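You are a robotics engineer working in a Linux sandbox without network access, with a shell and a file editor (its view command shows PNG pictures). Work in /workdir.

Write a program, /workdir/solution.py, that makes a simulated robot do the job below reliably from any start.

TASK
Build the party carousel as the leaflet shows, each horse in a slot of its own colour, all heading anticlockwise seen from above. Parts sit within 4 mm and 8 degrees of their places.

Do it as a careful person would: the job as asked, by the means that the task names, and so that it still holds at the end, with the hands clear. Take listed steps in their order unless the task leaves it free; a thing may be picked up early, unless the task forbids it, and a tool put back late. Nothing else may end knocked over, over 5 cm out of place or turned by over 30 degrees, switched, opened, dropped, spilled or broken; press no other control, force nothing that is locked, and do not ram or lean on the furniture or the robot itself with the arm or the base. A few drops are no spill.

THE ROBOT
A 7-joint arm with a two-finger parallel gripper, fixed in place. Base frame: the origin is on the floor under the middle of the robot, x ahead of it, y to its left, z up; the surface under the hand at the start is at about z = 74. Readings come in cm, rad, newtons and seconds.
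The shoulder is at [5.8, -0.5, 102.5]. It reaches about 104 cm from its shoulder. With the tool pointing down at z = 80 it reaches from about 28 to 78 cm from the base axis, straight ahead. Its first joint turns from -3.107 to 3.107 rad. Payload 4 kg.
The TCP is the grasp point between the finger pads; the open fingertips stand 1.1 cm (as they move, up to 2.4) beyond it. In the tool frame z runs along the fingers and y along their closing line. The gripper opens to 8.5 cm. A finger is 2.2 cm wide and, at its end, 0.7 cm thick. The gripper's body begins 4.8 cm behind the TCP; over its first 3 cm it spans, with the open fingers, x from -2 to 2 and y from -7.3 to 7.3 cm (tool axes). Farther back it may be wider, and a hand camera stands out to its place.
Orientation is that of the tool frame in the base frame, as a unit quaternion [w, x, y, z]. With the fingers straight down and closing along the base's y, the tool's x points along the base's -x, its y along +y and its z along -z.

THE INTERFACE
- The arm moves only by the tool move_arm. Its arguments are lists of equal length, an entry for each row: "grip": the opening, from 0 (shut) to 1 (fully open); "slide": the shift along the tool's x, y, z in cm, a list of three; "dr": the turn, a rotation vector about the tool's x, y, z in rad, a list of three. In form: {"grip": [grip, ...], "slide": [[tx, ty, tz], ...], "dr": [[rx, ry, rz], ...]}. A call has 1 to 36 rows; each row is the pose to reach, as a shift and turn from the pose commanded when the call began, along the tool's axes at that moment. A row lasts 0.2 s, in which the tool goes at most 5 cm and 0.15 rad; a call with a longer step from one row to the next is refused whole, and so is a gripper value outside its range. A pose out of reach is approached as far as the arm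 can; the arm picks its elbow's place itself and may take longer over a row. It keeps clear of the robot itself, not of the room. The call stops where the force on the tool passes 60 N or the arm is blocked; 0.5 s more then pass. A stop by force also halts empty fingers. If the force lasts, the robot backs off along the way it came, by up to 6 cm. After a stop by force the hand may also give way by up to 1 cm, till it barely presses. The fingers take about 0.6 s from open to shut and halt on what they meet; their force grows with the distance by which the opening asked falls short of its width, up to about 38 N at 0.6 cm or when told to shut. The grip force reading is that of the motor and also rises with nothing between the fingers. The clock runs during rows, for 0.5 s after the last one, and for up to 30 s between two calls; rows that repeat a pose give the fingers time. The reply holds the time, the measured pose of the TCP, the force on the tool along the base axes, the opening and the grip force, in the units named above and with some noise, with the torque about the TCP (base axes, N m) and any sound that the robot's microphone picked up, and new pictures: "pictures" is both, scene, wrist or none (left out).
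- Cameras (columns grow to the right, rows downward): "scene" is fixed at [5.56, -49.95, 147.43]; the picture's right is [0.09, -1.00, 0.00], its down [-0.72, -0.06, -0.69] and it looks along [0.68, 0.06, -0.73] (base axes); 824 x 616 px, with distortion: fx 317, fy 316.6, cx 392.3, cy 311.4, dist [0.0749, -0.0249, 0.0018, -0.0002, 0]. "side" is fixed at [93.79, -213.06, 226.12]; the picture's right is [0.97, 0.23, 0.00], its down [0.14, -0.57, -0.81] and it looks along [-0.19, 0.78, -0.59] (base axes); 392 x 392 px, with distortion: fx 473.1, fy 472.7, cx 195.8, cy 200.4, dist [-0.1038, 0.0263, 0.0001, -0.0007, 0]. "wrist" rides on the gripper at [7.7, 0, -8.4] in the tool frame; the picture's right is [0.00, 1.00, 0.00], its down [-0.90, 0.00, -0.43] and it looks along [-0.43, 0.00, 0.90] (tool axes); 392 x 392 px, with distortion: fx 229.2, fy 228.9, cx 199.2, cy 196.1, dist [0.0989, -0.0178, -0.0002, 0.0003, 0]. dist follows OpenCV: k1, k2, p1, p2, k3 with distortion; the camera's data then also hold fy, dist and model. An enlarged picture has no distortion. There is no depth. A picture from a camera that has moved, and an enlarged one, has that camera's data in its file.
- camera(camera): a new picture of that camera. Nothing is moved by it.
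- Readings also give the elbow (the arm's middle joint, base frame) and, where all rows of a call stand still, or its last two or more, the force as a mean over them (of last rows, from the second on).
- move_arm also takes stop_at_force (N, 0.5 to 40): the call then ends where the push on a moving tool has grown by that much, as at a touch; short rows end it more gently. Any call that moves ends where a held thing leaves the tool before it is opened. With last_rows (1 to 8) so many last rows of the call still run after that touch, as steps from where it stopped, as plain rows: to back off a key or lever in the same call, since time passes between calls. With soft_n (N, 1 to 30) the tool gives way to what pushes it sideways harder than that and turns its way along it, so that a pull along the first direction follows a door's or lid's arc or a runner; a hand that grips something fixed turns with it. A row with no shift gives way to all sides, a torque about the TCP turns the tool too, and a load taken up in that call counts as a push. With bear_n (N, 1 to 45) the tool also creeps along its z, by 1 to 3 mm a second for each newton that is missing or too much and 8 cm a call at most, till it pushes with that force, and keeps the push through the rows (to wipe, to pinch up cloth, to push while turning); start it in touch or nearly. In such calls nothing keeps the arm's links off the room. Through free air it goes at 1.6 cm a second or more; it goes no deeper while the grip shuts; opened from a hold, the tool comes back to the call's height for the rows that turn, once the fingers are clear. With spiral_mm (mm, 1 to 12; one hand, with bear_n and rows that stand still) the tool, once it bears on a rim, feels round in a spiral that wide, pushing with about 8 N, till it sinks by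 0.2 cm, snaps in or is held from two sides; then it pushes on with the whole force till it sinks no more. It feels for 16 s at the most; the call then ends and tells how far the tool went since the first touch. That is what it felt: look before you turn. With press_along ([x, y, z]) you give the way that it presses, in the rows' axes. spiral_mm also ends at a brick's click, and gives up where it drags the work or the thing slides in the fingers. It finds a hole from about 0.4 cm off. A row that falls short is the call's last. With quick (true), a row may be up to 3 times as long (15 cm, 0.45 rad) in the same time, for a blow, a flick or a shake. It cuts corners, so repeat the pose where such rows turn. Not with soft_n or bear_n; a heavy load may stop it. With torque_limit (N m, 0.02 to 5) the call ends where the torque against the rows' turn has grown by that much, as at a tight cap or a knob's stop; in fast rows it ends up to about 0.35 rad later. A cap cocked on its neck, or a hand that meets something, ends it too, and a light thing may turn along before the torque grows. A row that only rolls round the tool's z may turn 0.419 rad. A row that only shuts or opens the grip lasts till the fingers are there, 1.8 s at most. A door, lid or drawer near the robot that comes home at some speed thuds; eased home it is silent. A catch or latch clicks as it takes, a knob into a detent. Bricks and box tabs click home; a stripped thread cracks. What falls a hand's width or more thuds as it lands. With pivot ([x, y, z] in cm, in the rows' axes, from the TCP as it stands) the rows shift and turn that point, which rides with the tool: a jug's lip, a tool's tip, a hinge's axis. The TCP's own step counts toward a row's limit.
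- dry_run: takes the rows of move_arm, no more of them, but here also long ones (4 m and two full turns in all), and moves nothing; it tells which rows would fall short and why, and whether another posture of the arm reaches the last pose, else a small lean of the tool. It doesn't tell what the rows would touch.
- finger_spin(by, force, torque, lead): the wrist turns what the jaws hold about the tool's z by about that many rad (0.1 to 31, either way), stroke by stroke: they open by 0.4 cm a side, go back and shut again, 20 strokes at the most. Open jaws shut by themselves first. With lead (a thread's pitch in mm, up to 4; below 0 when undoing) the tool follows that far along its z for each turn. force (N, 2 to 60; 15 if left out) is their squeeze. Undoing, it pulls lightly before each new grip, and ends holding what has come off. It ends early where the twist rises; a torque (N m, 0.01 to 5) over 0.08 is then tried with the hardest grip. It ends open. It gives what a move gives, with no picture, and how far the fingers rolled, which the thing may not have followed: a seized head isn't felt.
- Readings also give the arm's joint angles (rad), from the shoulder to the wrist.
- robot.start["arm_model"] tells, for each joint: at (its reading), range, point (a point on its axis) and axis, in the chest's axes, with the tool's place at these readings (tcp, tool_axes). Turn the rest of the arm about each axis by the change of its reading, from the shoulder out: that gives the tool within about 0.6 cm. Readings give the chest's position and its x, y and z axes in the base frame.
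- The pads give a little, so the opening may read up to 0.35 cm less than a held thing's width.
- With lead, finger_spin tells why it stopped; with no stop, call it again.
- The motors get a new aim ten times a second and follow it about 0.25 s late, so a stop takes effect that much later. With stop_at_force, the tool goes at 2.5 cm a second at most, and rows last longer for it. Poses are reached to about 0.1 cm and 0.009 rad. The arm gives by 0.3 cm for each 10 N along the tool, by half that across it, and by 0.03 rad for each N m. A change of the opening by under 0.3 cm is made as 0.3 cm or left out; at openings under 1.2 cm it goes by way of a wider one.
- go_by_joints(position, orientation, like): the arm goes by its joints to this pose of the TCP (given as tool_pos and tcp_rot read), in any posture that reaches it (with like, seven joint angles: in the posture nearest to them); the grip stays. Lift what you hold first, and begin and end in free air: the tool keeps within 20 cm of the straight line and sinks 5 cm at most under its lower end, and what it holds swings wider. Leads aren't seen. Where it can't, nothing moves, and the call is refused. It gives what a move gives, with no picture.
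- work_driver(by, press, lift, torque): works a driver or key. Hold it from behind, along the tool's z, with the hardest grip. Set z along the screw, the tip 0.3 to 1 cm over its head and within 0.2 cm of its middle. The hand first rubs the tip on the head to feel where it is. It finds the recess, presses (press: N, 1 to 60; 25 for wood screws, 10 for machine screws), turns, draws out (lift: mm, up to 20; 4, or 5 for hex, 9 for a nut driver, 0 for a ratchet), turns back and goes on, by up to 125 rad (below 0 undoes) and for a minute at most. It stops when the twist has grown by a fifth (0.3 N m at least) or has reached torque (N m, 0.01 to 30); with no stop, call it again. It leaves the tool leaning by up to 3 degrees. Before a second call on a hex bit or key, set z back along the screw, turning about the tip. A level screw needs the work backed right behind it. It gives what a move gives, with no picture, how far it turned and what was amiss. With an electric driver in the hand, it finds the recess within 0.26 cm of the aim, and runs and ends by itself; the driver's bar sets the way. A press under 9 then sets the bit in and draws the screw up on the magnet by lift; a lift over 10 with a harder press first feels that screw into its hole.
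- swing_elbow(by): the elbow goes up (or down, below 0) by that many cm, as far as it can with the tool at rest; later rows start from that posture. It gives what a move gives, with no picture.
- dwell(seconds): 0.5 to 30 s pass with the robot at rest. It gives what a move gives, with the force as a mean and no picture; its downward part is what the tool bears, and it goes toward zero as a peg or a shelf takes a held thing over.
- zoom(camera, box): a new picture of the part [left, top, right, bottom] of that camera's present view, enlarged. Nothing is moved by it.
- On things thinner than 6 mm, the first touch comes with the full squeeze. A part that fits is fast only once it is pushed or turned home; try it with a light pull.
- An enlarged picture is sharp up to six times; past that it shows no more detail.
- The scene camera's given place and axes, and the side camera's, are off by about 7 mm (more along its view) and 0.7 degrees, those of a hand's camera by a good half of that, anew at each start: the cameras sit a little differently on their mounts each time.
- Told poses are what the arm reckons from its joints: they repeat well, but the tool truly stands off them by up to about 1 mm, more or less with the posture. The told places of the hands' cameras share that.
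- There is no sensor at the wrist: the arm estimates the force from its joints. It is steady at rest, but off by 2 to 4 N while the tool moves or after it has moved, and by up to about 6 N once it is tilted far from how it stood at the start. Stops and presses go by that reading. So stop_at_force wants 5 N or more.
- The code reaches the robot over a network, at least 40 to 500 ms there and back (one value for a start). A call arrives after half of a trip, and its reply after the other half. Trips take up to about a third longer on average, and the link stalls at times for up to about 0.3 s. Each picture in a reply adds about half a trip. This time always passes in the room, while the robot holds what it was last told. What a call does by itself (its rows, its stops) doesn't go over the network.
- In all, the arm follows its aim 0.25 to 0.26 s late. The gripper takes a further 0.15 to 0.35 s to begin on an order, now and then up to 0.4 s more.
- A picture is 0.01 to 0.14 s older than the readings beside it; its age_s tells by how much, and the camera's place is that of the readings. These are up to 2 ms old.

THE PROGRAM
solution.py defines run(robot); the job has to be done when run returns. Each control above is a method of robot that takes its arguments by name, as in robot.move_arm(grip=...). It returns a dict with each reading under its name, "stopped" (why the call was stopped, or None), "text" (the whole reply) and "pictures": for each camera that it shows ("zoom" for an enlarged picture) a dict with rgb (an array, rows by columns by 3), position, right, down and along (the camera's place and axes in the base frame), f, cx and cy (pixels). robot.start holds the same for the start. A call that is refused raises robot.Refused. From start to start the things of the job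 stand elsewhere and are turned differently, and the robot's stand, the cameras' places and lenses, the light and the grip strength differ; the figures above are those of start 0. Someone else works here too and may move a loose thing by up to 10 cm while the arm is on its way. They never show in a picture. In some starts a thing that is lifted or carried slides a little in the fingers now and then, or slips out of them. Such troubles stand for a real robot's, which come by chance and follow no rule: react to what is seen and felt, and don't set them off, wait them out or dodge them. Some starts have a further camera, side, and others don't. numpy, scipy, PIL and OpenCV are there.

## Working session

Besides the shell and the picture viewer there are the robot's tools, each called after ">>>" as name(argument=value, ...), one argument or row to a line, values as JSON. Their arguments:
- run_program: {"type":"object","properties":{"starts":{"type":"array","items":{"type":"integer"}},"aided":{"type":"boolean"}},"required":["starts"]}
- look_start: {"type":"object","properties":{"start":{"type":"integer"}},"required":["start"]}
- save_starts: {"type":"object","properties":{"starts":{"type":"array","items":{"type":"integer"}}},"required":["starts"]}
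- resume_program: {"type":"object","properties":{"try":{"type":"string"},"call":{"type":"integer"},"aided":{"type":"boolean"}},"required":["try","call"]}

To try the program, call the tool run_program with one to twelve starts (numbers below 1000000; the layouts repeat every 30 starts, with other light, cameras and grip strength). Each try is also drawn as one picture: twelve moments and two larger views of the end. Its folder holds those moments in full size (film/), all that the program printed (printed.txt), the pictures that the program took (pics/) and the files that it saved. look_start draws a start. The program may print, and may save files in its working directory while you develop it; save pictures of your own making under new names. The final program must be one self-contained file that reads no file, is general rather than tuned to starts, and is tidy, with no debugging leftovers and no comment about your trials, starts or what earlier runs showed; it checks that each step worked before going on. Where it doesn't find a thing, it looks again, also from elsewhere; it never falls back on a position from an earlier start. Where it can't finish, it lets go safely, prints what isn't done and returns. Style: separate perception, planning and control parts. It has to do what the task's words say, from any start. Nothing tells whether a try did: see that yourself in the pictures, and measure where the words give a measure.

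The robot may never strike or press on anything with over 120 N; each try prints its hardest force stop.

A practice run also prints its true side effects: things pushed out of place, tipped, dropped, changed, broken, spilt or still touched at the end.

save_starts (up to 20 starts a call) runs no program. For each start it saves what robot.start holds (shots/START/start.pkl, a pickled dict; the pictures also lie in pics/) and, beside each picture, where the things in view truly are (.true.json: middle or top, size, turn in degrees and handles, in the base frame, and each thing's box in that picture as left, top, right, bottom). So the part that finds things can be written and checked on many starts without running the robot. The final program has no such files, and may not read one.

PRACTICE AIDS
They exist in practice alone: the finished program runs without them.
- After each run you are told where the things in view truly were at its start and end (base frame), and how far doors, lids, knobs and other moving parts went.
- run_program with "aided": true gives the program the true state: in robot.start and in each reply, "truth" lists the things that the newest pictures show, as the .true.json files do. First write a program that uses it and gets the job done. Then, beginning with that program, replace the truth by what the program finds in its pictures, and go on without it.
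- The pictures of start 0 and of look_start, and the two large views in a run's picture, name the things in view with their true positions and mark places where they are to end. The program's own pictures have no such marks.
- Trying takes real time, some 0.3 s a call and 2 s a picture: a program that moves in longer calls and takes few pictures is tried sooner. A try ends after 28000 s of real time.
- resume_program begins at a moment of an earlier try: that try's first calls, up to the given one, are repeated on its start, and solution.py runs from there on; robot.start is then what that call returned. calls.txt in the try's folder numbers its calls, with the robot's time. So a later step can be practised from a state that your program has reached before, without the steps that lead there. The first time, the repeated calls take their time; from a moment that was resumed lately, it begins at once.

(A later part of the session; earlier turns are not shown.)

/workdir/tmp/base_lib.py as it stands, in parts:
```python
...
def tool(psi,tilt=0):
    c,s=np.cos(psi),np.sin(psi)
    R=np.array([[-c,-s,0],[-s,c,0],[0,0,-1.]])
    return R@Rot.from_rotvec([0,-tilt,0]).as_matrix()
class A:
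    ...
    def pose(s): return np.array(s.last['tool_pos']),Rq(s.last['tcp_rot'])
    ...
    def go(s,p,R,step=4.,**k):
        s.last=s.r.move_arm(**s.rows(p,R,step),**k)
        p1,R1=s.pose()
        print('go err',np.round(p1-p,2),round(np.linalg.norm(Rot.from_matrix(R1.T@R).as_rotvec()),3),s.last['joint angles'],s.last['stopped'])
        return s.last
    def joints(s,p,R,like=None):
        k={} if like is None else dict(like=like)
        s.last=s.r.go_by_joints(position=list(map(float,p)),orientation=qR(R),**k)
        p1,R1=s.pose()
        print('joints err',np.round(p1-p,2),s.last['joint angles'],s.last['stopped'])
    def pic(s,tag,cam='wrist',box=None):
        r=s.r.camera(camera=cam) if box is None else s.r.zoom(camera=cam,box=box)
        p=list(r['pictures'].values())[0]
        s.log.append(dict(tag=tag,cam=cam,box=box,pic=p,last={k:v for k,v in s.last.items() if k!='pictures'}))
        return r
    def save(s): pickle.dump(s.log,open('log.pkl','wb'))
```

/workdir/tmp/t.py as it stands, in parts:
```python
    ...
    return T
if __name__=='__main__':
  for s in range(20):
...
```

```bash
cd /workdir; ls runs; cat runs/004*/printed.txt | head -c 5200; cat runs/004*/calls.txt | tr '\n' ';'
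```

```text
001_start0
004_start0
/workdir/runs/004_start0 ['.link', 'solution.py', 'printed.txt', 'pics'] True 2
cpu 0.5319841430000001
t: 1.3
tool_pos: [42.99, 16.2, 108.91]
tcp_rot: [-0.001, 0.0, 1.0, 0.0]
force: [0.0, 0.0, 0.0]
mean force: [-0.01, -0.01, 0.03]
ft_torque: [0.01, 0.0, 0.0]
opening: 8.51
finger_force: 0.0
joint angles: [-0.325, 0.398, -1.096, 1.443, 0.353, 1.513, 2.382]
elbow: [20.69, -5.9, 141.5]
joints allow a turn about the tool's z of: [5.76, -1.222]
chest position: [0.0, 0.01, 102.48]
chest axes: [[1.0, 0.0, 0.0], [0.0, 1.0, 0.0], [0.0, 0.0, 1.0]] dict_keys(['stopped', 'text', 't', 'tool_pos', 'tcp_rot', 'force', 'mean force', 'ft_torque', 'opening', 'finger_force', 'joint angles', 'elbow', "joints allow a turn about the tool's z of", 'chest position', 'chest axes', 'pictures'])
taken dict_keys(['stopped', 'text', 'taken', 'pictures']) {'position': array([ 35.3 ,  16.22, 117.39]), 'right': array([-1.3e-03,  1.0e+00, -5.0e-04]), 'down': array([0.9035, 0.0013, 0.4285]), 'along': array([ 4.285e-01,  1.000e-04, -9.035e-01]), 'f': 229.2, 'cx': 199.2, 'cy': 196.1, 'fy': 228.9, 'dist': array([ 0.0989, -0.0178, -0.0002,  0.0003,  0.    ]), 'model': 'radial', 'age_s': 0.027}
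3.98 times; it has an f, cx and cy of its own dict_keys(['stopped', 'text', '3.98 times; it has an f, cx and cy of its own', 'pictures']) {'position': array([ 35.3 ,  16.22, 117.39]), 'right': array([-1.3e-03,  1.0e+00, -5.0e-04]), 'down': array([0.9035, 0.0013, 0.4285]), 'along': array([ 4.285e-01,  1.000e-04, -9.035e-01]), 'f': 912.1, 'cx': 388.4, 'cy': 376.5, 'age_s': 0.051, 'rgb': (392, 392, 3)}
7.16 times; it has an f, cx and cy of its own dict_keys(['stopped', 'text', '7.16 times; it has an f, cx and cy of its own', 'pictures']) {'position': array([ 35.3 ,  16.22, 117.39]), 'right': array([-1.2e-03,  1.0e+00, -5.0e-04]), 'down': array([0.9035, 0.0013, 0.4285]), 'along': array([ 4.285e-01,  1.000e-04, -9.035e-01]), 'f': 1641.3, 'cx': 1317.1, 'cy': 1350.9, 'age_s': 0.05, 'rgb': (392, 392, 3)}
1.06 times; it has an f, cx and cy of its own dict_keys(['stopped', 'text', '1.06 times; it has an f, cx and cy of its own', 'pictures']) {'position': array([ 35.3 ,  16.22, 117.39]), 'right': array([-1.2e-03,  1.0e+00, -5.0e-04]), 'down': array([0.9035, 0.0013, 0.4285]), 'along': array([ 4.285e-01,  1.000e-04, -9.035e-01]), 'f': 241.9, 'cx': 199.0, 'cy': 195.9, 'age_s': 0.03, 'rgb': (392, 392, 3)}
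[78, 0, 80] 0 every row is in reach ['stopped', 'text', 'every row is in reach', 'pictures']
[82, 0, 80] 0 would fall short: row 2 (row 2: joint 4 at its end (1 is at the shoulder); short by 4.1 cm and 0.017 rad; no clear posture reaches the last pose from here; it does with the tool turned by [0.244, -0.471, 0.0] rad about the base axes) ['stopped', 'text', 'would fall short', 'pictures']
[86, 0, 80] 0 would fall short: row 2 (row 2: joint 4 at its end (1 is at the shoulder); short by 9.7 cm and 0.052 rad; no clear posture reaches the last pose from here; it does with the tool turned by [0.244, -0.471, 0.0] rad about the base axes) ['stopped', 'text', 'would fall short', 'pictures']
[99, 0, 79] 0.5 would fall short: row 2 (row 2: joint 4 at its end (1 is at the shoulder); short by 8.9 cm and 0.07 rad; no clear posture reaches the last pose from here) ['stopped', 'text', 'would fall short', 'pictures']
[99, 0, 79] 0.8 every row is in reach ['stopped', 'text', 'every row is in reach', 'pictures']
[30, 0, 100] 0 every row is in reach ['stopped', 'text', 'every row is in reach', 'pictures']
[45, 0, 120] 0 every row is in reach ['stopped', 'text', 'every row is in reach', 'pictures']
every row is in reach
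go err [ 0.07  0.1  -0.01] 0.002 [-1.302, 0.84, -1.48, 1.496, 0.836, 1.555, 2.991] None
go err [ 0.01 -0.16  0.09] 0.005 [-1.297, 0.761, -1.361, 1.496, 0.745, 1.48, 2.576] None
go err [-0.04  0.07 -0.08] 0.009 [-1.229, 0.623, -1.108, 1.503, 0.565, 1.367, 1.712] None
go err [ 0.   -0.01  0.07] 0.003 [-1.063, 0.487, -0.74, 1.504, 0.333, 1.279, 0.426] None
go err [ 0.02  0.   -0.09] 0.005 [-0.834, 0.417, -0.365, 1.515, 0.15, 1.239, -0.913] None
go err [0.   0.03 0.01] 0.007 [-0.6, 0.382, -0.026, 1.532, 0.014, 1.222, -2.283] None
t: 18.9
tool_pos: [44.0, -24.97, 100.01]
tcp_rot: [0.001, -0.143, 0.99, -0.003]
force: [-0.1, 1.1, -0.1]
ft_torque: [-0.18, 0.12, 0.18]
opening: 8.51
finger_force: 0.1
joint angles: [-0.6, 0.382, -0.026, 1.532, 0.014, 1.222, -2.283]
elbow: [18.58, -9.31, 141.5]
joints allow a turn about the tool's z of: [0.873, -6.283]
chest position: [0.0, 0.01, 102.48]
chest axes: [[1.0, 0.0, 0.0], [0.0, 1.0, 0.0], [0.0, 0.0, 1.0]]
joints err [ 0.03 -0.01 -0.01] [-0.557, 0.384, 0.042, 1.527, -0.019, 1.227, -2.539] None
t: 20.3
tool_pos: [44.03, -25.01, 99.99]
tcp_rot: [0.002, 0.0, 1.0, 0.0]
force: [0.0, 0.3, -1.2]
ft_torque: [-0.1, 0.26, -0.07]
opening: 8.51
finger_force: 0.1
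joint angles: [-0.557, 0.384, 0.042, 1.527, -0.019, 1.227, -2.539]
elbow: [19.11, -8.8, 141.51]
chest position: [0.0, 0.01, 102.48]
chest axes: [[1.0, 0.0, 0.0], [0.0, 1.0, 0.0], [0.0, 0.0, 1.0]]
joints err [-0.05  0.04 -0.02] [-0.634, 0.389, -0.07, 1.524, 0.03, 1.232, 2.695] None
t: 36.1
tool_pos: [43.95, -24.96, 99.98]
tcp_rot: [-0.001, 0.482, 0.876, 0.0]
force: [-0.5, 0.4, -0.9]
ft_torqu1 1.3 s move_arm;2 1.4 s camera;3 1.5 s zoom;4 1.6 s zoom;5 1.7 s zoom;6 1.8 s dry_run;7 1.8 s dry_run;8 1.9 s dry_run;9 2.0 s dry_run;10 2.0 s dry_run;11 2.1 s dry_run;12 2.1 s dry_run;13 2.2 s dry_run;14 5.7 s move_arm;15 7.8 s move_arm;16 10.0 s move_arm;17 12.9 s move_arm;18 15.9 s move_arm;19 18.9 s move_arm;20 20.3 s go_by_joints;21 36.1 s go_by_joints;
```

```bash
cd /workdir; cat >> tmp/base_lib.py <<'E'
CAMP=np.array([7.69,0,-8.48]); CAMA=np.array([-0.428,0,0.904])
def look_pose(pt,psi,dist,tilt=0):
    R=tool(psi,tilt); return np.array(pt)-R@(CAMP+CAMA*dist),R
def proj(p,X):
    d=np.atleast_2d(X)-p['position']; x=d@p['right']/(d@p['along']); y=d@p['down']/(d@p['along'])
    if 'dist' in p:
        k1,k2,p1,p2,k3=p['dist']; r=x*x+y*y; s=1+k1*r+k2*r*r+k3*r**3
        x,y=x*s+2*p1*x*y+p2*(r+2*x*x),y*s+p1*(r+2*y*y)+2*p2*x*y
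    return np.c_[p['cx']+p['f']*x,p['cy']+p.get('fy',p['f'])*y]
def zbox(p,pt,rad):
    u=proj(p,pt)[0]; h=p['f']*rad/np.linalg.norm(np.array(pt)-p['position']); H,W=p['rgb'].shape[:2]
    h=min(h,H/2-1); u=np.clip(u,h,[W-h,H-h])
    return [int(u[0]-h),int(u[1]-h),int(u[0]+h),int(u[1]+h)]
E
cat > solution.py <<'E'
import sys; sys.path.insert(0,'/workdir/tmp')
from base_lib import *
def run(robot):
    a=A(robot)
    T={}
    for t in robot.start['truth']: T.setdefault(t['name'].split()[-1],[]).append(t)
    def bearing(p): return np.arctan2(p[1]+.5,p[0]-5.8)
    def turn_to(p,R,phi):
        a.go(a.pose()[0]*[1,1,0]+[0,0,104],a.pose()[1])
        b=bearing(p); a.joints(np.array(p)*[1,1,0]+[0,0,104],R,like=[b,.4,0,1.5,0,1.2,phi-np.pi]); a.go(p,R)
    def view(tag,pt,phi,dist,zooms,tilt=0):
        p,R=look_pose(pt,bearing(pt)+phi,dist,tilt); turn_to(p,R,phi)
        w=a.pic(tag)['pictures']['wrist']
        for i,(q,rad) in enumerate(zooms): a.pic(tag+'_z%d'%i,box=zbox(w,q,rad))
    b=np.array(T['base'][0]['centre'])
    for k,phi in enumerate([0.6,2.1,3.7,5.5]):
        view('base%d'%k,b,phi,24,[(b+[0,0,1],4),(b+[0,7.3,0.5],2.5),(b+[0,-7.3,.5],2.5),(b,11.5)])
    sc=robot.start['pictures']['scene']
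    a.pic('hand0','scene',zbox(sc,a.pose()[0]+[0,0,8],16))
    d=np.array(T['deck'][0]['centre'])
    for k,phi in enumerate([0.6,3.1,5.0]):
        view('deck%d'%k,d,phi,24,[(d+[0,0,1],3.5),(d+[4,4,0.5],4),(d,11)])
        a.pic('hand%d'%(k+1),'scene',zbox(sc,a.pose()[0]+[0,0,8],16))
    c=np.array(T['canopy'][0]['centre'])
    for k,phi in enumerate([0.5,5.5]):
        view('canopy%d'%k,c,phi,24,[(c+[0,0,2],3),(c,8)])
    view('canopy2',c,0.3,28,[(c+[0,0,2],3),(c,8)],tilt=0.6)
    f=np.array(T['flag'][0]['centre']); j=np.array(T['jar'][2]['centre'])
    view('flag0',f,0.3,26,[(f,3.8),(j,3.5)],tilt=0.5)
    view('flag1',f,1.2,26,[(f,3.8),(j,3.5)],tilt=0.4)
    view('flag2',f,5.5,26,[(f,3.8),(j,3.5)],tilt=0.)
    k=np.array(T['column'][0]['centre']); h=np.array([56.,-43.5,75])
    view('col0',k,0.3,26,[(k,8),(k+[0,0,5],3.5),(k-[0,0,5],3.5)],tilt=0.6)
    view('col1',k,5.3,28,[(k,8),(k+[0,0,5],3.5),(k-[0,0,5],3.5)],tilt=0.4)
    view('hold0',h,0.4,26,[(h,7)],tilt=0.)
    view('hold1',h,2.0,28,[(h,7)],tilt=0.)
    p=np.array(T['post'][0]['centre'])
    view('post0',p,0.3,26,[(p,4.5)],tilt=0.6)
    view('post1',p,5.9,26,[(p,4.5)],tilt=0.3)
    H=[np.array(t['centre']) for t in T['horse']]
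    view('horse0',H[0],3.0,24,[(H[0],5.5),(H[3],5.5),(H[4],5.5)],tilt=0.5)
    view('horse1',H[0],4.2,24,[(H[0],5.5),(H[3],5.5),(H[4],5.5)],tilt=0.3)
    view('horse2',H[0],1.7,24,[(H[0],5.5),(H[3],5.5),(H[4],5.5)],tilt=0.)
    a.go([50,-10,105],tool(0.5))
    for i,bx in enumerate([[225,205,275,250],[270,210,325,255],[225,272,325,315]]): a.pic('leaf%d'%i,'scene',bx)
    a.save()
E
```

```text
(no output)
```

>>> run_program(
  starts=[0],
  aided=true,
)

```text
start 0: the program crashed; ended at 221 s after 114 calls; force stops 0; side effects: none; picture: runs/005_start0/film.png
truly, at the start (base frame, cm): carousel base middle [44.0, -25.0, 75.8], turned -90.0 degrees; pink horse middle [39.5, 3.4, 79.6], turned -96.0 degrees; blue horse middle [34.2, 13.0, 79.6], turned -96.0 degrees; green horse middle [32.2, -4.9, 79.6], turned -96.0 degrees; pink horse middle [38.5, -5.6, 79.6], turned -96.0 degrees; blue horse middle [40.5, 12.3, 79.6], turned -96.0 degrees; green horse middle [33.2, 4.1, 79.6], turned -96.0 degrees; striped column middle [66.8, -40.6, 81.0], turned -111.0 degrees; carousel deck middle [41.5, -51.7, 74.9], turned -12.0 degrees; favour jar middle [66.6, 9.7, 76.1], turned -79.0 degrees; favour jar middle [50.2, 8.2, 76.1], turned -167.0 degrees; favour jar middle [64.6, -18.3, 76.1], turned -119.0 degrees; favour jar middle [58.1, 10.2, 76.1], turned 172.0 degrees; upper post middle [67.0, -61.5, 77.4], turned -114.0 degrees; striped canopy middle [56.7, -4.8, 76.2], turned 92.0 degrees; carousel flag middle [62.1, -26.5, 77.0], turned 104.0 degrees
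truly, at the end (base frame, cm): carousel base middle [44.0, -25.0, 75.8], turned -90.0 degrees; pink horse middle [39.5, 3.4, 79.6], turned -96.0 degrees; blue horse middle [34.2, 13.0, 79.6], turned -96.0 degrees; green horse middle [32.2, -4.9, 79.6], turned -96.0 degrees; pink horse middle [38.5, -5.6, 79.6], turned -96.0 degrees; blue horse middle [40.5, 12.3, 79.6], turned -96.0 degrees; green horse middle [33.2, 4.1, 79.6], turned -96.0 degrees; striped column middle [66.8, -40.6, 81.0], turned -111.0 degrees; carousel deck middle [41.5, -51.7, 74.9], turned -12.0 degrees; favour jar middle [66.6, 9.7, 76.1], turned -79.0 degrees; favour jar middle [50.2, 8.2, 76.1], turned -167.0 degrees; favour jar middle [64.6, -18.3, 76.1], turned -119.0 degrees; favour jar middle [58.1, 10.2, 76.1], turned 172.0 degrees; upper post middle [67.0, -61.5, 77.4], turned -114.0 degrees; striped canopy middle [56.7, -4.8, 76.2], turned 92.0 degrees; carousel flag middle [62.1, -26.5, 77.0], turned 104.0 degrees
1.51, -1.513] None
go err [-0.06  0.1   0.16] 0.006 [-0.737, 0.789, 0.106, 1.246, -0.524, 1.169, -1.339] None
go err [ 0.   -0.04 -0.14] 0.003 [-0.726, 0.686, 0.141, 0.974, -0.49, 1.513, -1.501] None
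joints err [ 0.03 -0.06 -0.07] [-0.38, 0.731, 0.065, 0.803, -0.044, 1.604, 2.351] None
go err [-0.08  0.05  0.06] 0.004 [-0.368, 0.78, 0.073, 1.094, -0.051, 1.272, 2.358] None
go err [ 0.04  0.04 -0.01] 0.0 [-0.377, 0.733, 0.061, 0.799, -0.038, 1.611, 2.346] None
joints err [ 0.04  0.   -0.05] [-0.77, 0.421, 0.009, 1.52, -0.428, 0.705, -2.384] None
go err [-0.01  0.02  0.08] 0.009 [-0.866, 0.579, -0.127, 1.716, -0.602, 0.37, -2.14] None
go err [-0.03  0.01 -0.15] 0.002 [-0.761, 0.421, 0.03, 1.527, -0.457, 0.705, -2.368] None
joints err [-0.03  0.01 -0.06] [-0.171, 0.864, 0.401, 0.648, 0.063, 1.497, 1.986] None
go err [-0.01 -0.03  0.05] 0.008 [-0.143, 0.89, 0.386, 0.892, 0.084, 1.244, 1.93] None
go err [-0.01 -0.03 -0.07] 0.003 [-0.171, 0.869, 0.408, 0.637, 0.058, 1.506, 2.002] None
joints err [0.05 0.02 0.03] [-0.572, 0.902, 0.689, 0.536, -0.538, 1.801, -2.532] None
go err [ 0.01 -0.06 -0.03] 0.007 [-0.49, 0.937, 0.644, 0.958, -0.518, 1.381, -2.438] None
go err [-0.01 -0.02  0.  ] 0.003 [-0.576, 0.888, 0.653, 0.557, -0.504, 1.777, -2.545] None
Traceback (most recent call last):
  File "solution.py", line 36, in run
    view('hold1',h,2.0,28,[(h,7)],tilt=0.)
    ~~~~^^^^^^^^^^^^^^^^^^^^^^^^^^^^^^^^^^
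  File "solution.py", line 12, in view
    p,R=look_pose(pt,bearing(pt)+phi,dist,tilt); turn_to(p,R,phi)
                                                 ~~~~~~~^^^^^^^^^
  File "solution.py", line 10, in turn_to
    b=bearing(p); a.joints(np.array(p)*[1,1,0]+[0,0,104],R,like=[b,.4,0,1.5,0,1.2,phi-np.pi]); a.go(p,R)
                  ~~~~~~~~^^^^^^^^^^^^^^^^^^^^^^^^^^^^^^^^^^^^^^^^^^^^^^^^^^^^^^^^^^^^^^^^^^^
  File "/workdir/tmp/base_lib.py", line 25, in joints
    s.last=s.r.go_by_joints(position=list(map(float,p)),orientation=qR(R),**k)
           ~~~~~~~~~~~~~~~~^^^^^^^^^^^^^^^^^^^^^^^^^^^^^^^^^^^^^^^^^^^^^^^^^^^
Refused: it found no way there; nothing moved
```

```bash
cd /workdir; python3 - <<'E'
s=open('solution.py').read()
i=s.index("    b=np.array(T['base']"); j=s.index("    view('hold1'")
s=s[:i]+"    sc=robot.start['pictures']['scene']; h=np.array([56.,-43.5,75])\n"+s[j:]
s=s.replace("view('hold1',h,2.0,28","view('hold1',h,5.0,28")
s=s.replace("        p,R=look_pose(pt,bearing(pt)+phi,dist,tilt); turn_to(p,R,phi)","        p,R=look_pose(pt,bearing(pt)+phi,dist,tilt)\n        try: turn_to(p,R,phi)\n        except robot.Refused: print('refused',tag); return")
s=s.replace("    a.save()","""    a.go([45,-35,95],tool(0.5))
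    for g in [1,0.5,0.2,0.05]:
        a.g=g; a.go([45,-35,95],tool(0.5));a.go([45,-35,95],tool(0.5)); a.pic('grip%g'%g); a.pic('grips%g'%g,'scene',zbox(sc,a.pose()[0]+[0,0,6],12))
    for ps in [1.3,2.1,2.9,3.7,4.5]:
        a.go([45,-35,95],tool(ps)); a.pic('gripy%g'%ps,'scene',zbox(sc,a.pose()[0]+[0,0,9],15)); a.pic('gripz%g'%ps,'side',zbox(robot.start['pictures']['side'],a.pose()[0]+[0,0,9],15))
    a.save()""")
open('solution.py','w').write(s)
E
cat > tmp/mont.py <<'E'
import sys,cv2,numpy as np,glob
def mont(ims,cols,size,out='/workdir/tmp/a.png',labels=None):
    L=[]
    for i,im in enumerate(ims):
        s=size/max(im.shape[:2]); im=cv2.resize(im,None,fx=s,fy=s,interpolation=cv2.INTER_AREA if s<1 else cv2.INTER_CUBIC)
        c=np.zeros((size,size,3),np.uint8); c[:im.shape[0],:im.shape[1]]=im[:size,:size]
        if labels: cv2.putText(c,str(labels[i]),(3,14),0,0.5,(0,255,255),1)
        L.append(c)
    while len(L)%cols: L.append(L[0]*0)
    m=np.vstack([np.hstack(L[i:i+cols]) for i in range(0,len(L),cols)])
    keep=m.any(axis=(1,2)); cv2.imwrite(out,m[keep])
if __name__=='__main__':
    run=glob.glob('/workdir/runs/%s*'%sys.argv[1])[0]; ids=[]
    for a in sys.argv[4:]:
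        if '-' in a: x,y=a.split('-'); ids+=range(int(x),int(y)+1)
        else: ids.append(int(a))
    fs=[f for i in ids for f in sorted(glob.glob(run+'/pics/%03d_*.png'%i))]
    mont([cv2.imread(f) for f in fs],int(sys.argv[2]),int(sys.argv[3]),labels=[f.split('/')[-1][:-4] for f in fs])
E
ls runs/005_start0/pics/*.png | sed 's/.*\///;s/.png//' | tr '\n' ' '
```

```text
000_scene 000_side 000_wrist 005_wrist 006_zoom 007_zoom 008_zoom 009_zoom 014_wrist 015_zoom 016_zoom 017_zoom 018_zoom 023_wrist 024_zoom 025_zoom 026_zoom 027_zoom 032_wrist 033_zoom 034_zoom 035_zoom 036_zoom 037_zoom 042_wrist 043_zoom 044_zoom 045_zoom 046_zoom 051_wrist 052_zoom 053_zoom 054_zoom 055_zoom 060_wrist 061_zoom 062_zoom 063_zoom 064_zoom 069_wrist 070_zoom 071_zoom 076_wrist 077_zoom 078_zoom 083_wrist 084_zoom 085_zoom 090_wrist 091_zoom 092_zoom 096_wrist 097_zoom 098_zoom 104_wrist 105_zoom 106_zoom 111_wrist 112_zoom 113_zoom 114_zoom 119_wrist 120_zoom 121_zoom 122_zoom 127_wrist 128_zoom 
```

>>> run_program(
  starts=[0],
  aided=true,
)

```text
start 0: the program ran to its end; ended at 77 s after 69 calls; force stops 0; side effects: none; picture: runs/006_start0/film.png
truly, at the start (base frame, cm): carousel base middle [44.0, -25.0, 75.8], turned -90.0 degrees; pink horse middle [39.5, 3.4, 79.6], turned -96.0 degrees; blue horse middle [34.2, 13.0, 79.6], turned -96.0 degrees; green horse middle [32.2, -4.9, 79.6], turned -96.0 degrees; pink horse middle [38.5, -5.6, 79.6], turned -96.0 degrees; blue horse middle [40.5, 12.3, 79.6], turned -96.0 degrees; green horse middle [33.2, 4.1, 79.6], turned -96.0 degrees; striped column middle [66.8, -40.6, 81.0], turned -111.0 degrees; carousel deck middle [41.5, -51.7, 74.9], turned -12.0 degrees; favour jar middle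 [66.6, 9.7, 76.1], turned -79.0 degrees; favour jar middle [50.2, 8.2, 76.1], turned -167.0 degrees; favour jar middle [64.6, -18.3, 76.1], turned -119.0 degrees; favour jar middle [58.1, 10.2, 76.1], turned 172.0 degrees; upper post middle [67.0, -61.5, 77.4], turned -114.0 degrees; striped canopy middle [56.7, -4.8, 76.2], turned 92.0 degrees; carousel flag middle [62.1, -26.5, 77.0], turned 104.0 degrees
truly, at the end (base frame, cm): carousel base middle [44.0, -25.0, 75.8], turned -90.0 degrees; pink horse middle [39.5, 3.4, 79.6], turned -96.0 degrees; blue horse middle [34.2, 13.0, 79.6], turned -96.0 degrees; green horse middle [32.2, -4.9, 79.6], turned -96.0 degrees; pink horse middle [38.5, -5.6, 79.6], turned -96.0 degrees; blue horse middle [40.5, 12.3, 79.6], turned -96.0 degrees; green horse middle [33.2, 4.1, 79.6], turned -96.0 degrees; striped column middle [66.8, -40.6, 81.0], turned -111.0 degrees; carousel deck middle [41.5, -51.7, 74.9], turned -12.0 degrees; favour jar middle [66.6, 9.7, 76.1], turned -79.0 degrees; favour jar middle [50.2, 8.2, 76.1], turned -167.0 degrees; favour jar middle [64.6, -18.3, 76.1], turned -119.0 degrees; favour jar middle [58.1, 10.2, 76.1], turned 172.0 degrees; upper post middle [67.0, -61.5, 77.4], turned -114.0 degrees; striped canopy middle [56.7, -4.8, 76.2], turned 92.0 degrees; carousel flag middle [62.1, -26.5, 77.0], turned 104.0 degrees
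 [ 0.   -0.03  0.  ] 0.003 [-0.639, 0.984, 0.12, 0.288, -0.108, 1.871, 1.829] None
joints err [-0.04 -0.07  0.01] [-0.857, 0.744, 0.19, 0.958, -0.492, 0.942, -2.475] None
go err [-0.04  0.13 -0.02] 0.009 [-0.887, 0.883, 0.098, 1.21, -0.602, 0.583, -2.267] None
go err [-0.03  0.08  0.09] 0.002 [-0.848, 0.745, 0.202, 0.946, -0.485, 0.963, -2.485] None
refused post1
go err [-0.01 -0.03 -0.07] 0.003 [-0.848, 0.745, 0.201, 0.951, -0.487, 0.958, -2.482] None
joints err [0.01 0.02 0.02] [-0.021, 0.672, -0.138, 1.045, 0.017, 1.929, -0.136] None
go err [-0.01 -0.1  -0.07] 0.009 [-0.017, 0.785, -0.126, 1.299, 0.038, 1.56, -0.126] None
go err [0.  0.  0.1] 0.006 [-0.01, 0.665, -0.124, 1.051, 0.023, 1.923, -0.126] None
joints err [-0.04  0.07  0.02] [0.496, 0.316, 0.103, 1.543, 0.18, 1.503, 0.75] None
go err [ 0.05 -0.07 -0.11] 0.006 [0.506, 0.457, 0.122, 1.777, 0.176, 1.134, 0.693] None
go err [-0.05 -0.11  0.13] 0.012 [0.496, 0.311, 0.11, 1.545, 0.176, 1.501, 0.75] None
joints err [-0.01  0.06  0.07] [-0.166, 0.108, -0.213, 1.766, 0.026, 1.272, -1.382] None
go err [ 0.01 -0.03 -0.1 ] 0.003 [-0.188, 0.246, -0.255, 2.011, 0.082, 0.894, -1.438] None
go err [ 0.04 -0.01 -0.01] 0.009 [-0.182, 0.342, 0.073, 1.426, -0.033, 1.37, -2.382] None
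go err [-0.01  0.08  0.05] 0.004 [-0.656, 0.579, 0.129, 1.374, -0.077, 1.192, -1.845] None
go err [-0.09 -0.14  0.05] 0.009 [-0.654, 0.586, 0.134, 1.363, -0.073, 1.203, -1.854] None
go err [-0.01 -0.05 -0.05] 0.004 [-0.658, 0.583, 0.131, 1.372, -0.077, 1.19, -1.843] None
go err [-0.02  0.05 -0.03] 0.004 [-0.656, 0.581, 0.131, 1.375, -0.079, 1.189, -1.845] None
go err [ 0.08 -0.02  0.06] 0.009 [-0.656, 0.59, 0.133, 1.358, -0.079, 1.208, -1.85] None
go err [-0.07  0.05 -0.05] 0.003 [-0.656, 0.581, 0.131, 1.374, -0.079, 1.19, -1.843] None
go err [ 0.05 -0.05  0.05] 0.003 [-0.656, 0.585, 0.133, 1.367, -0.079, 1.197, -1.843] None
go err [-0.04  0.01 -0.02] 0.007 [-0.656, 0.583, 0.134, 1.37, -0.08, 1.194, -1.85] None
go err [-0.04  0.01 -0.03] 0.003 [-0.656, 0.583, 0.133, 1.37, -0.079, 1.194, -1.843] None
go err [ 0.04 -0.01  0.01] 0.004 [-0.775, 0.588, -0.072, 1.361, 0.044, 1.196, -1.14] None
go err [ 0.   -0.04  0.03] 0.003 [-0.88, 0.6, -0.246, 1.36, 0.145, 1.197, -0.422] None
go err [ 0.02  0.07 -0.03] 0.004 [-0.988, 0.63, -0.449, 1.358, 0.274, 1.215, 0.276] None
go err [ 0.02 -0.05  0.05] 0.004 [-1.094, 0.674, -0.653, 1.353, 0.412, 1.246, 0.979] None
go err [-0.08  0.02  0.  ] 0.003 [-1.182, 0.735, -0.853, 1.349, 0.553, 1.3, 1.672] None
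```

```bash
cd /workdir; python3 tmp/mont.py 005 5 392 5-9 23-27 42-45 53 70-71 84-85 91; cp tmp/a.png tmp/b.png;  ls runs/006_start0/pics/*.png | sed 's/.*\///;s/.png//' | tr '\n' ' '; python3 tmp/mont.py 005 5 392 90 92 97-98 105 111-114 120-122 127-128 83
```

```text
000_scene 000_side 000_wrist 005_wrist 006_zoom 011_wrist 012_zoom 019_wrist 020_zoom 021_zoom 022_zoom 027_wrist 028_zoom 029_zoom 030_zoom 035_wrist 036_zoom 037_zoom 038_zoom 040_zoom 041_zoom 042_zoom 047_wrist 048_zoom 051_wrist 052_zoom 056_wrist 057_zoom 060_wrist 061_zoom 064_zoom 065_zoom 067_zoom 068_zoom 070_zoom 071_zoom 074_zoom 075_zoom 077_zoom 078_zoom 
```

View /workdir/tmp/b.png

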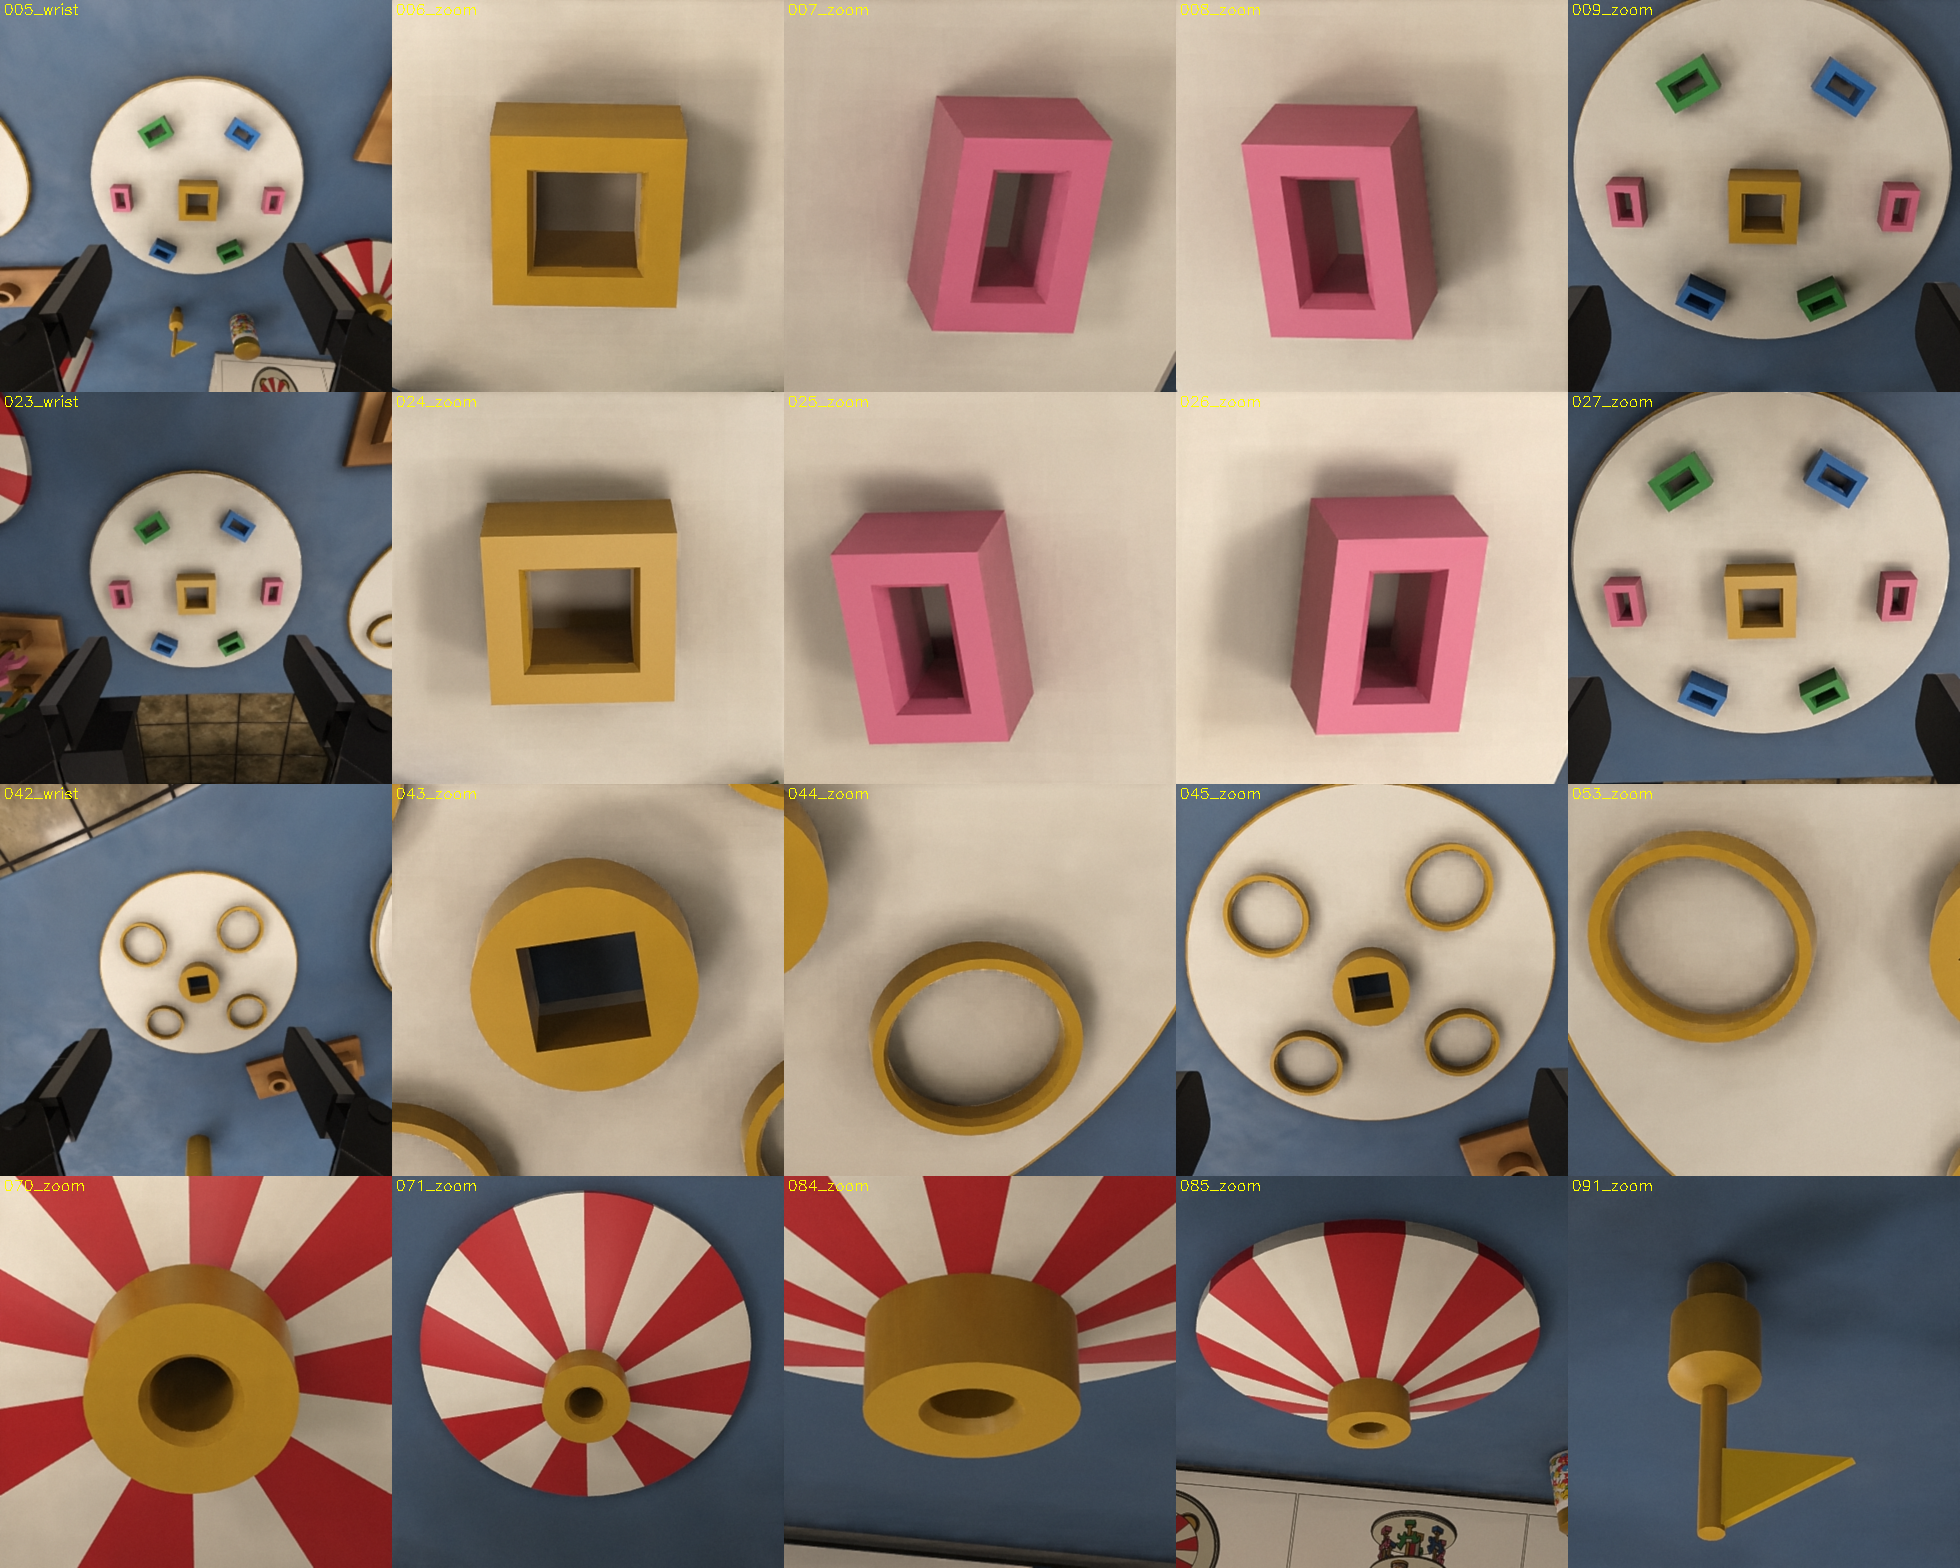

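View /workdir/tmp/a.png

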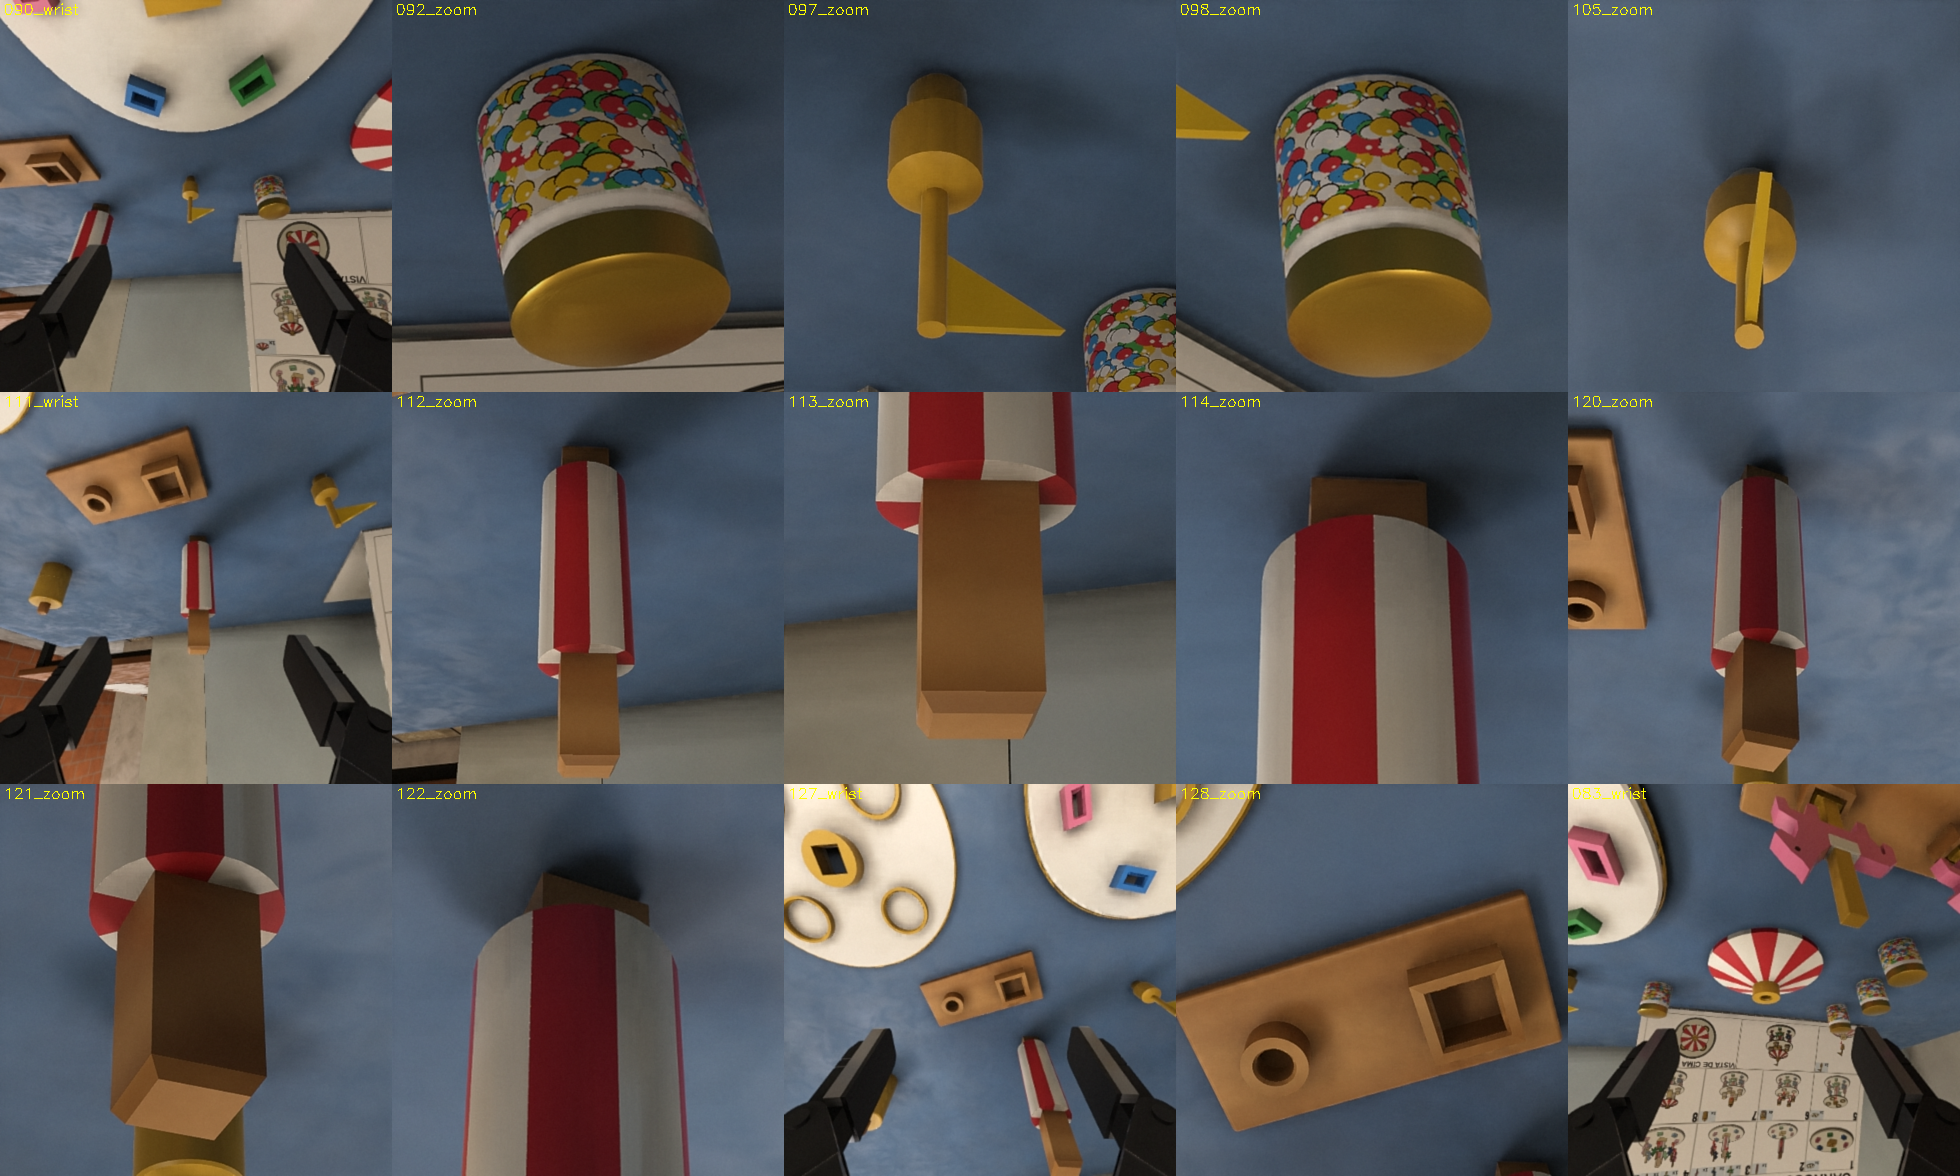

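```bash
cd /workdir; python3 tmp/mont.py 006 5 392 12 20-22 28 47 51 56 60 36; cp tmp/a.png tmp/b.png; python3 tmp/mont.py 006 4 480 40-42 48 61 64 67 70 74 77 68 75
```

```text
(no output)
```

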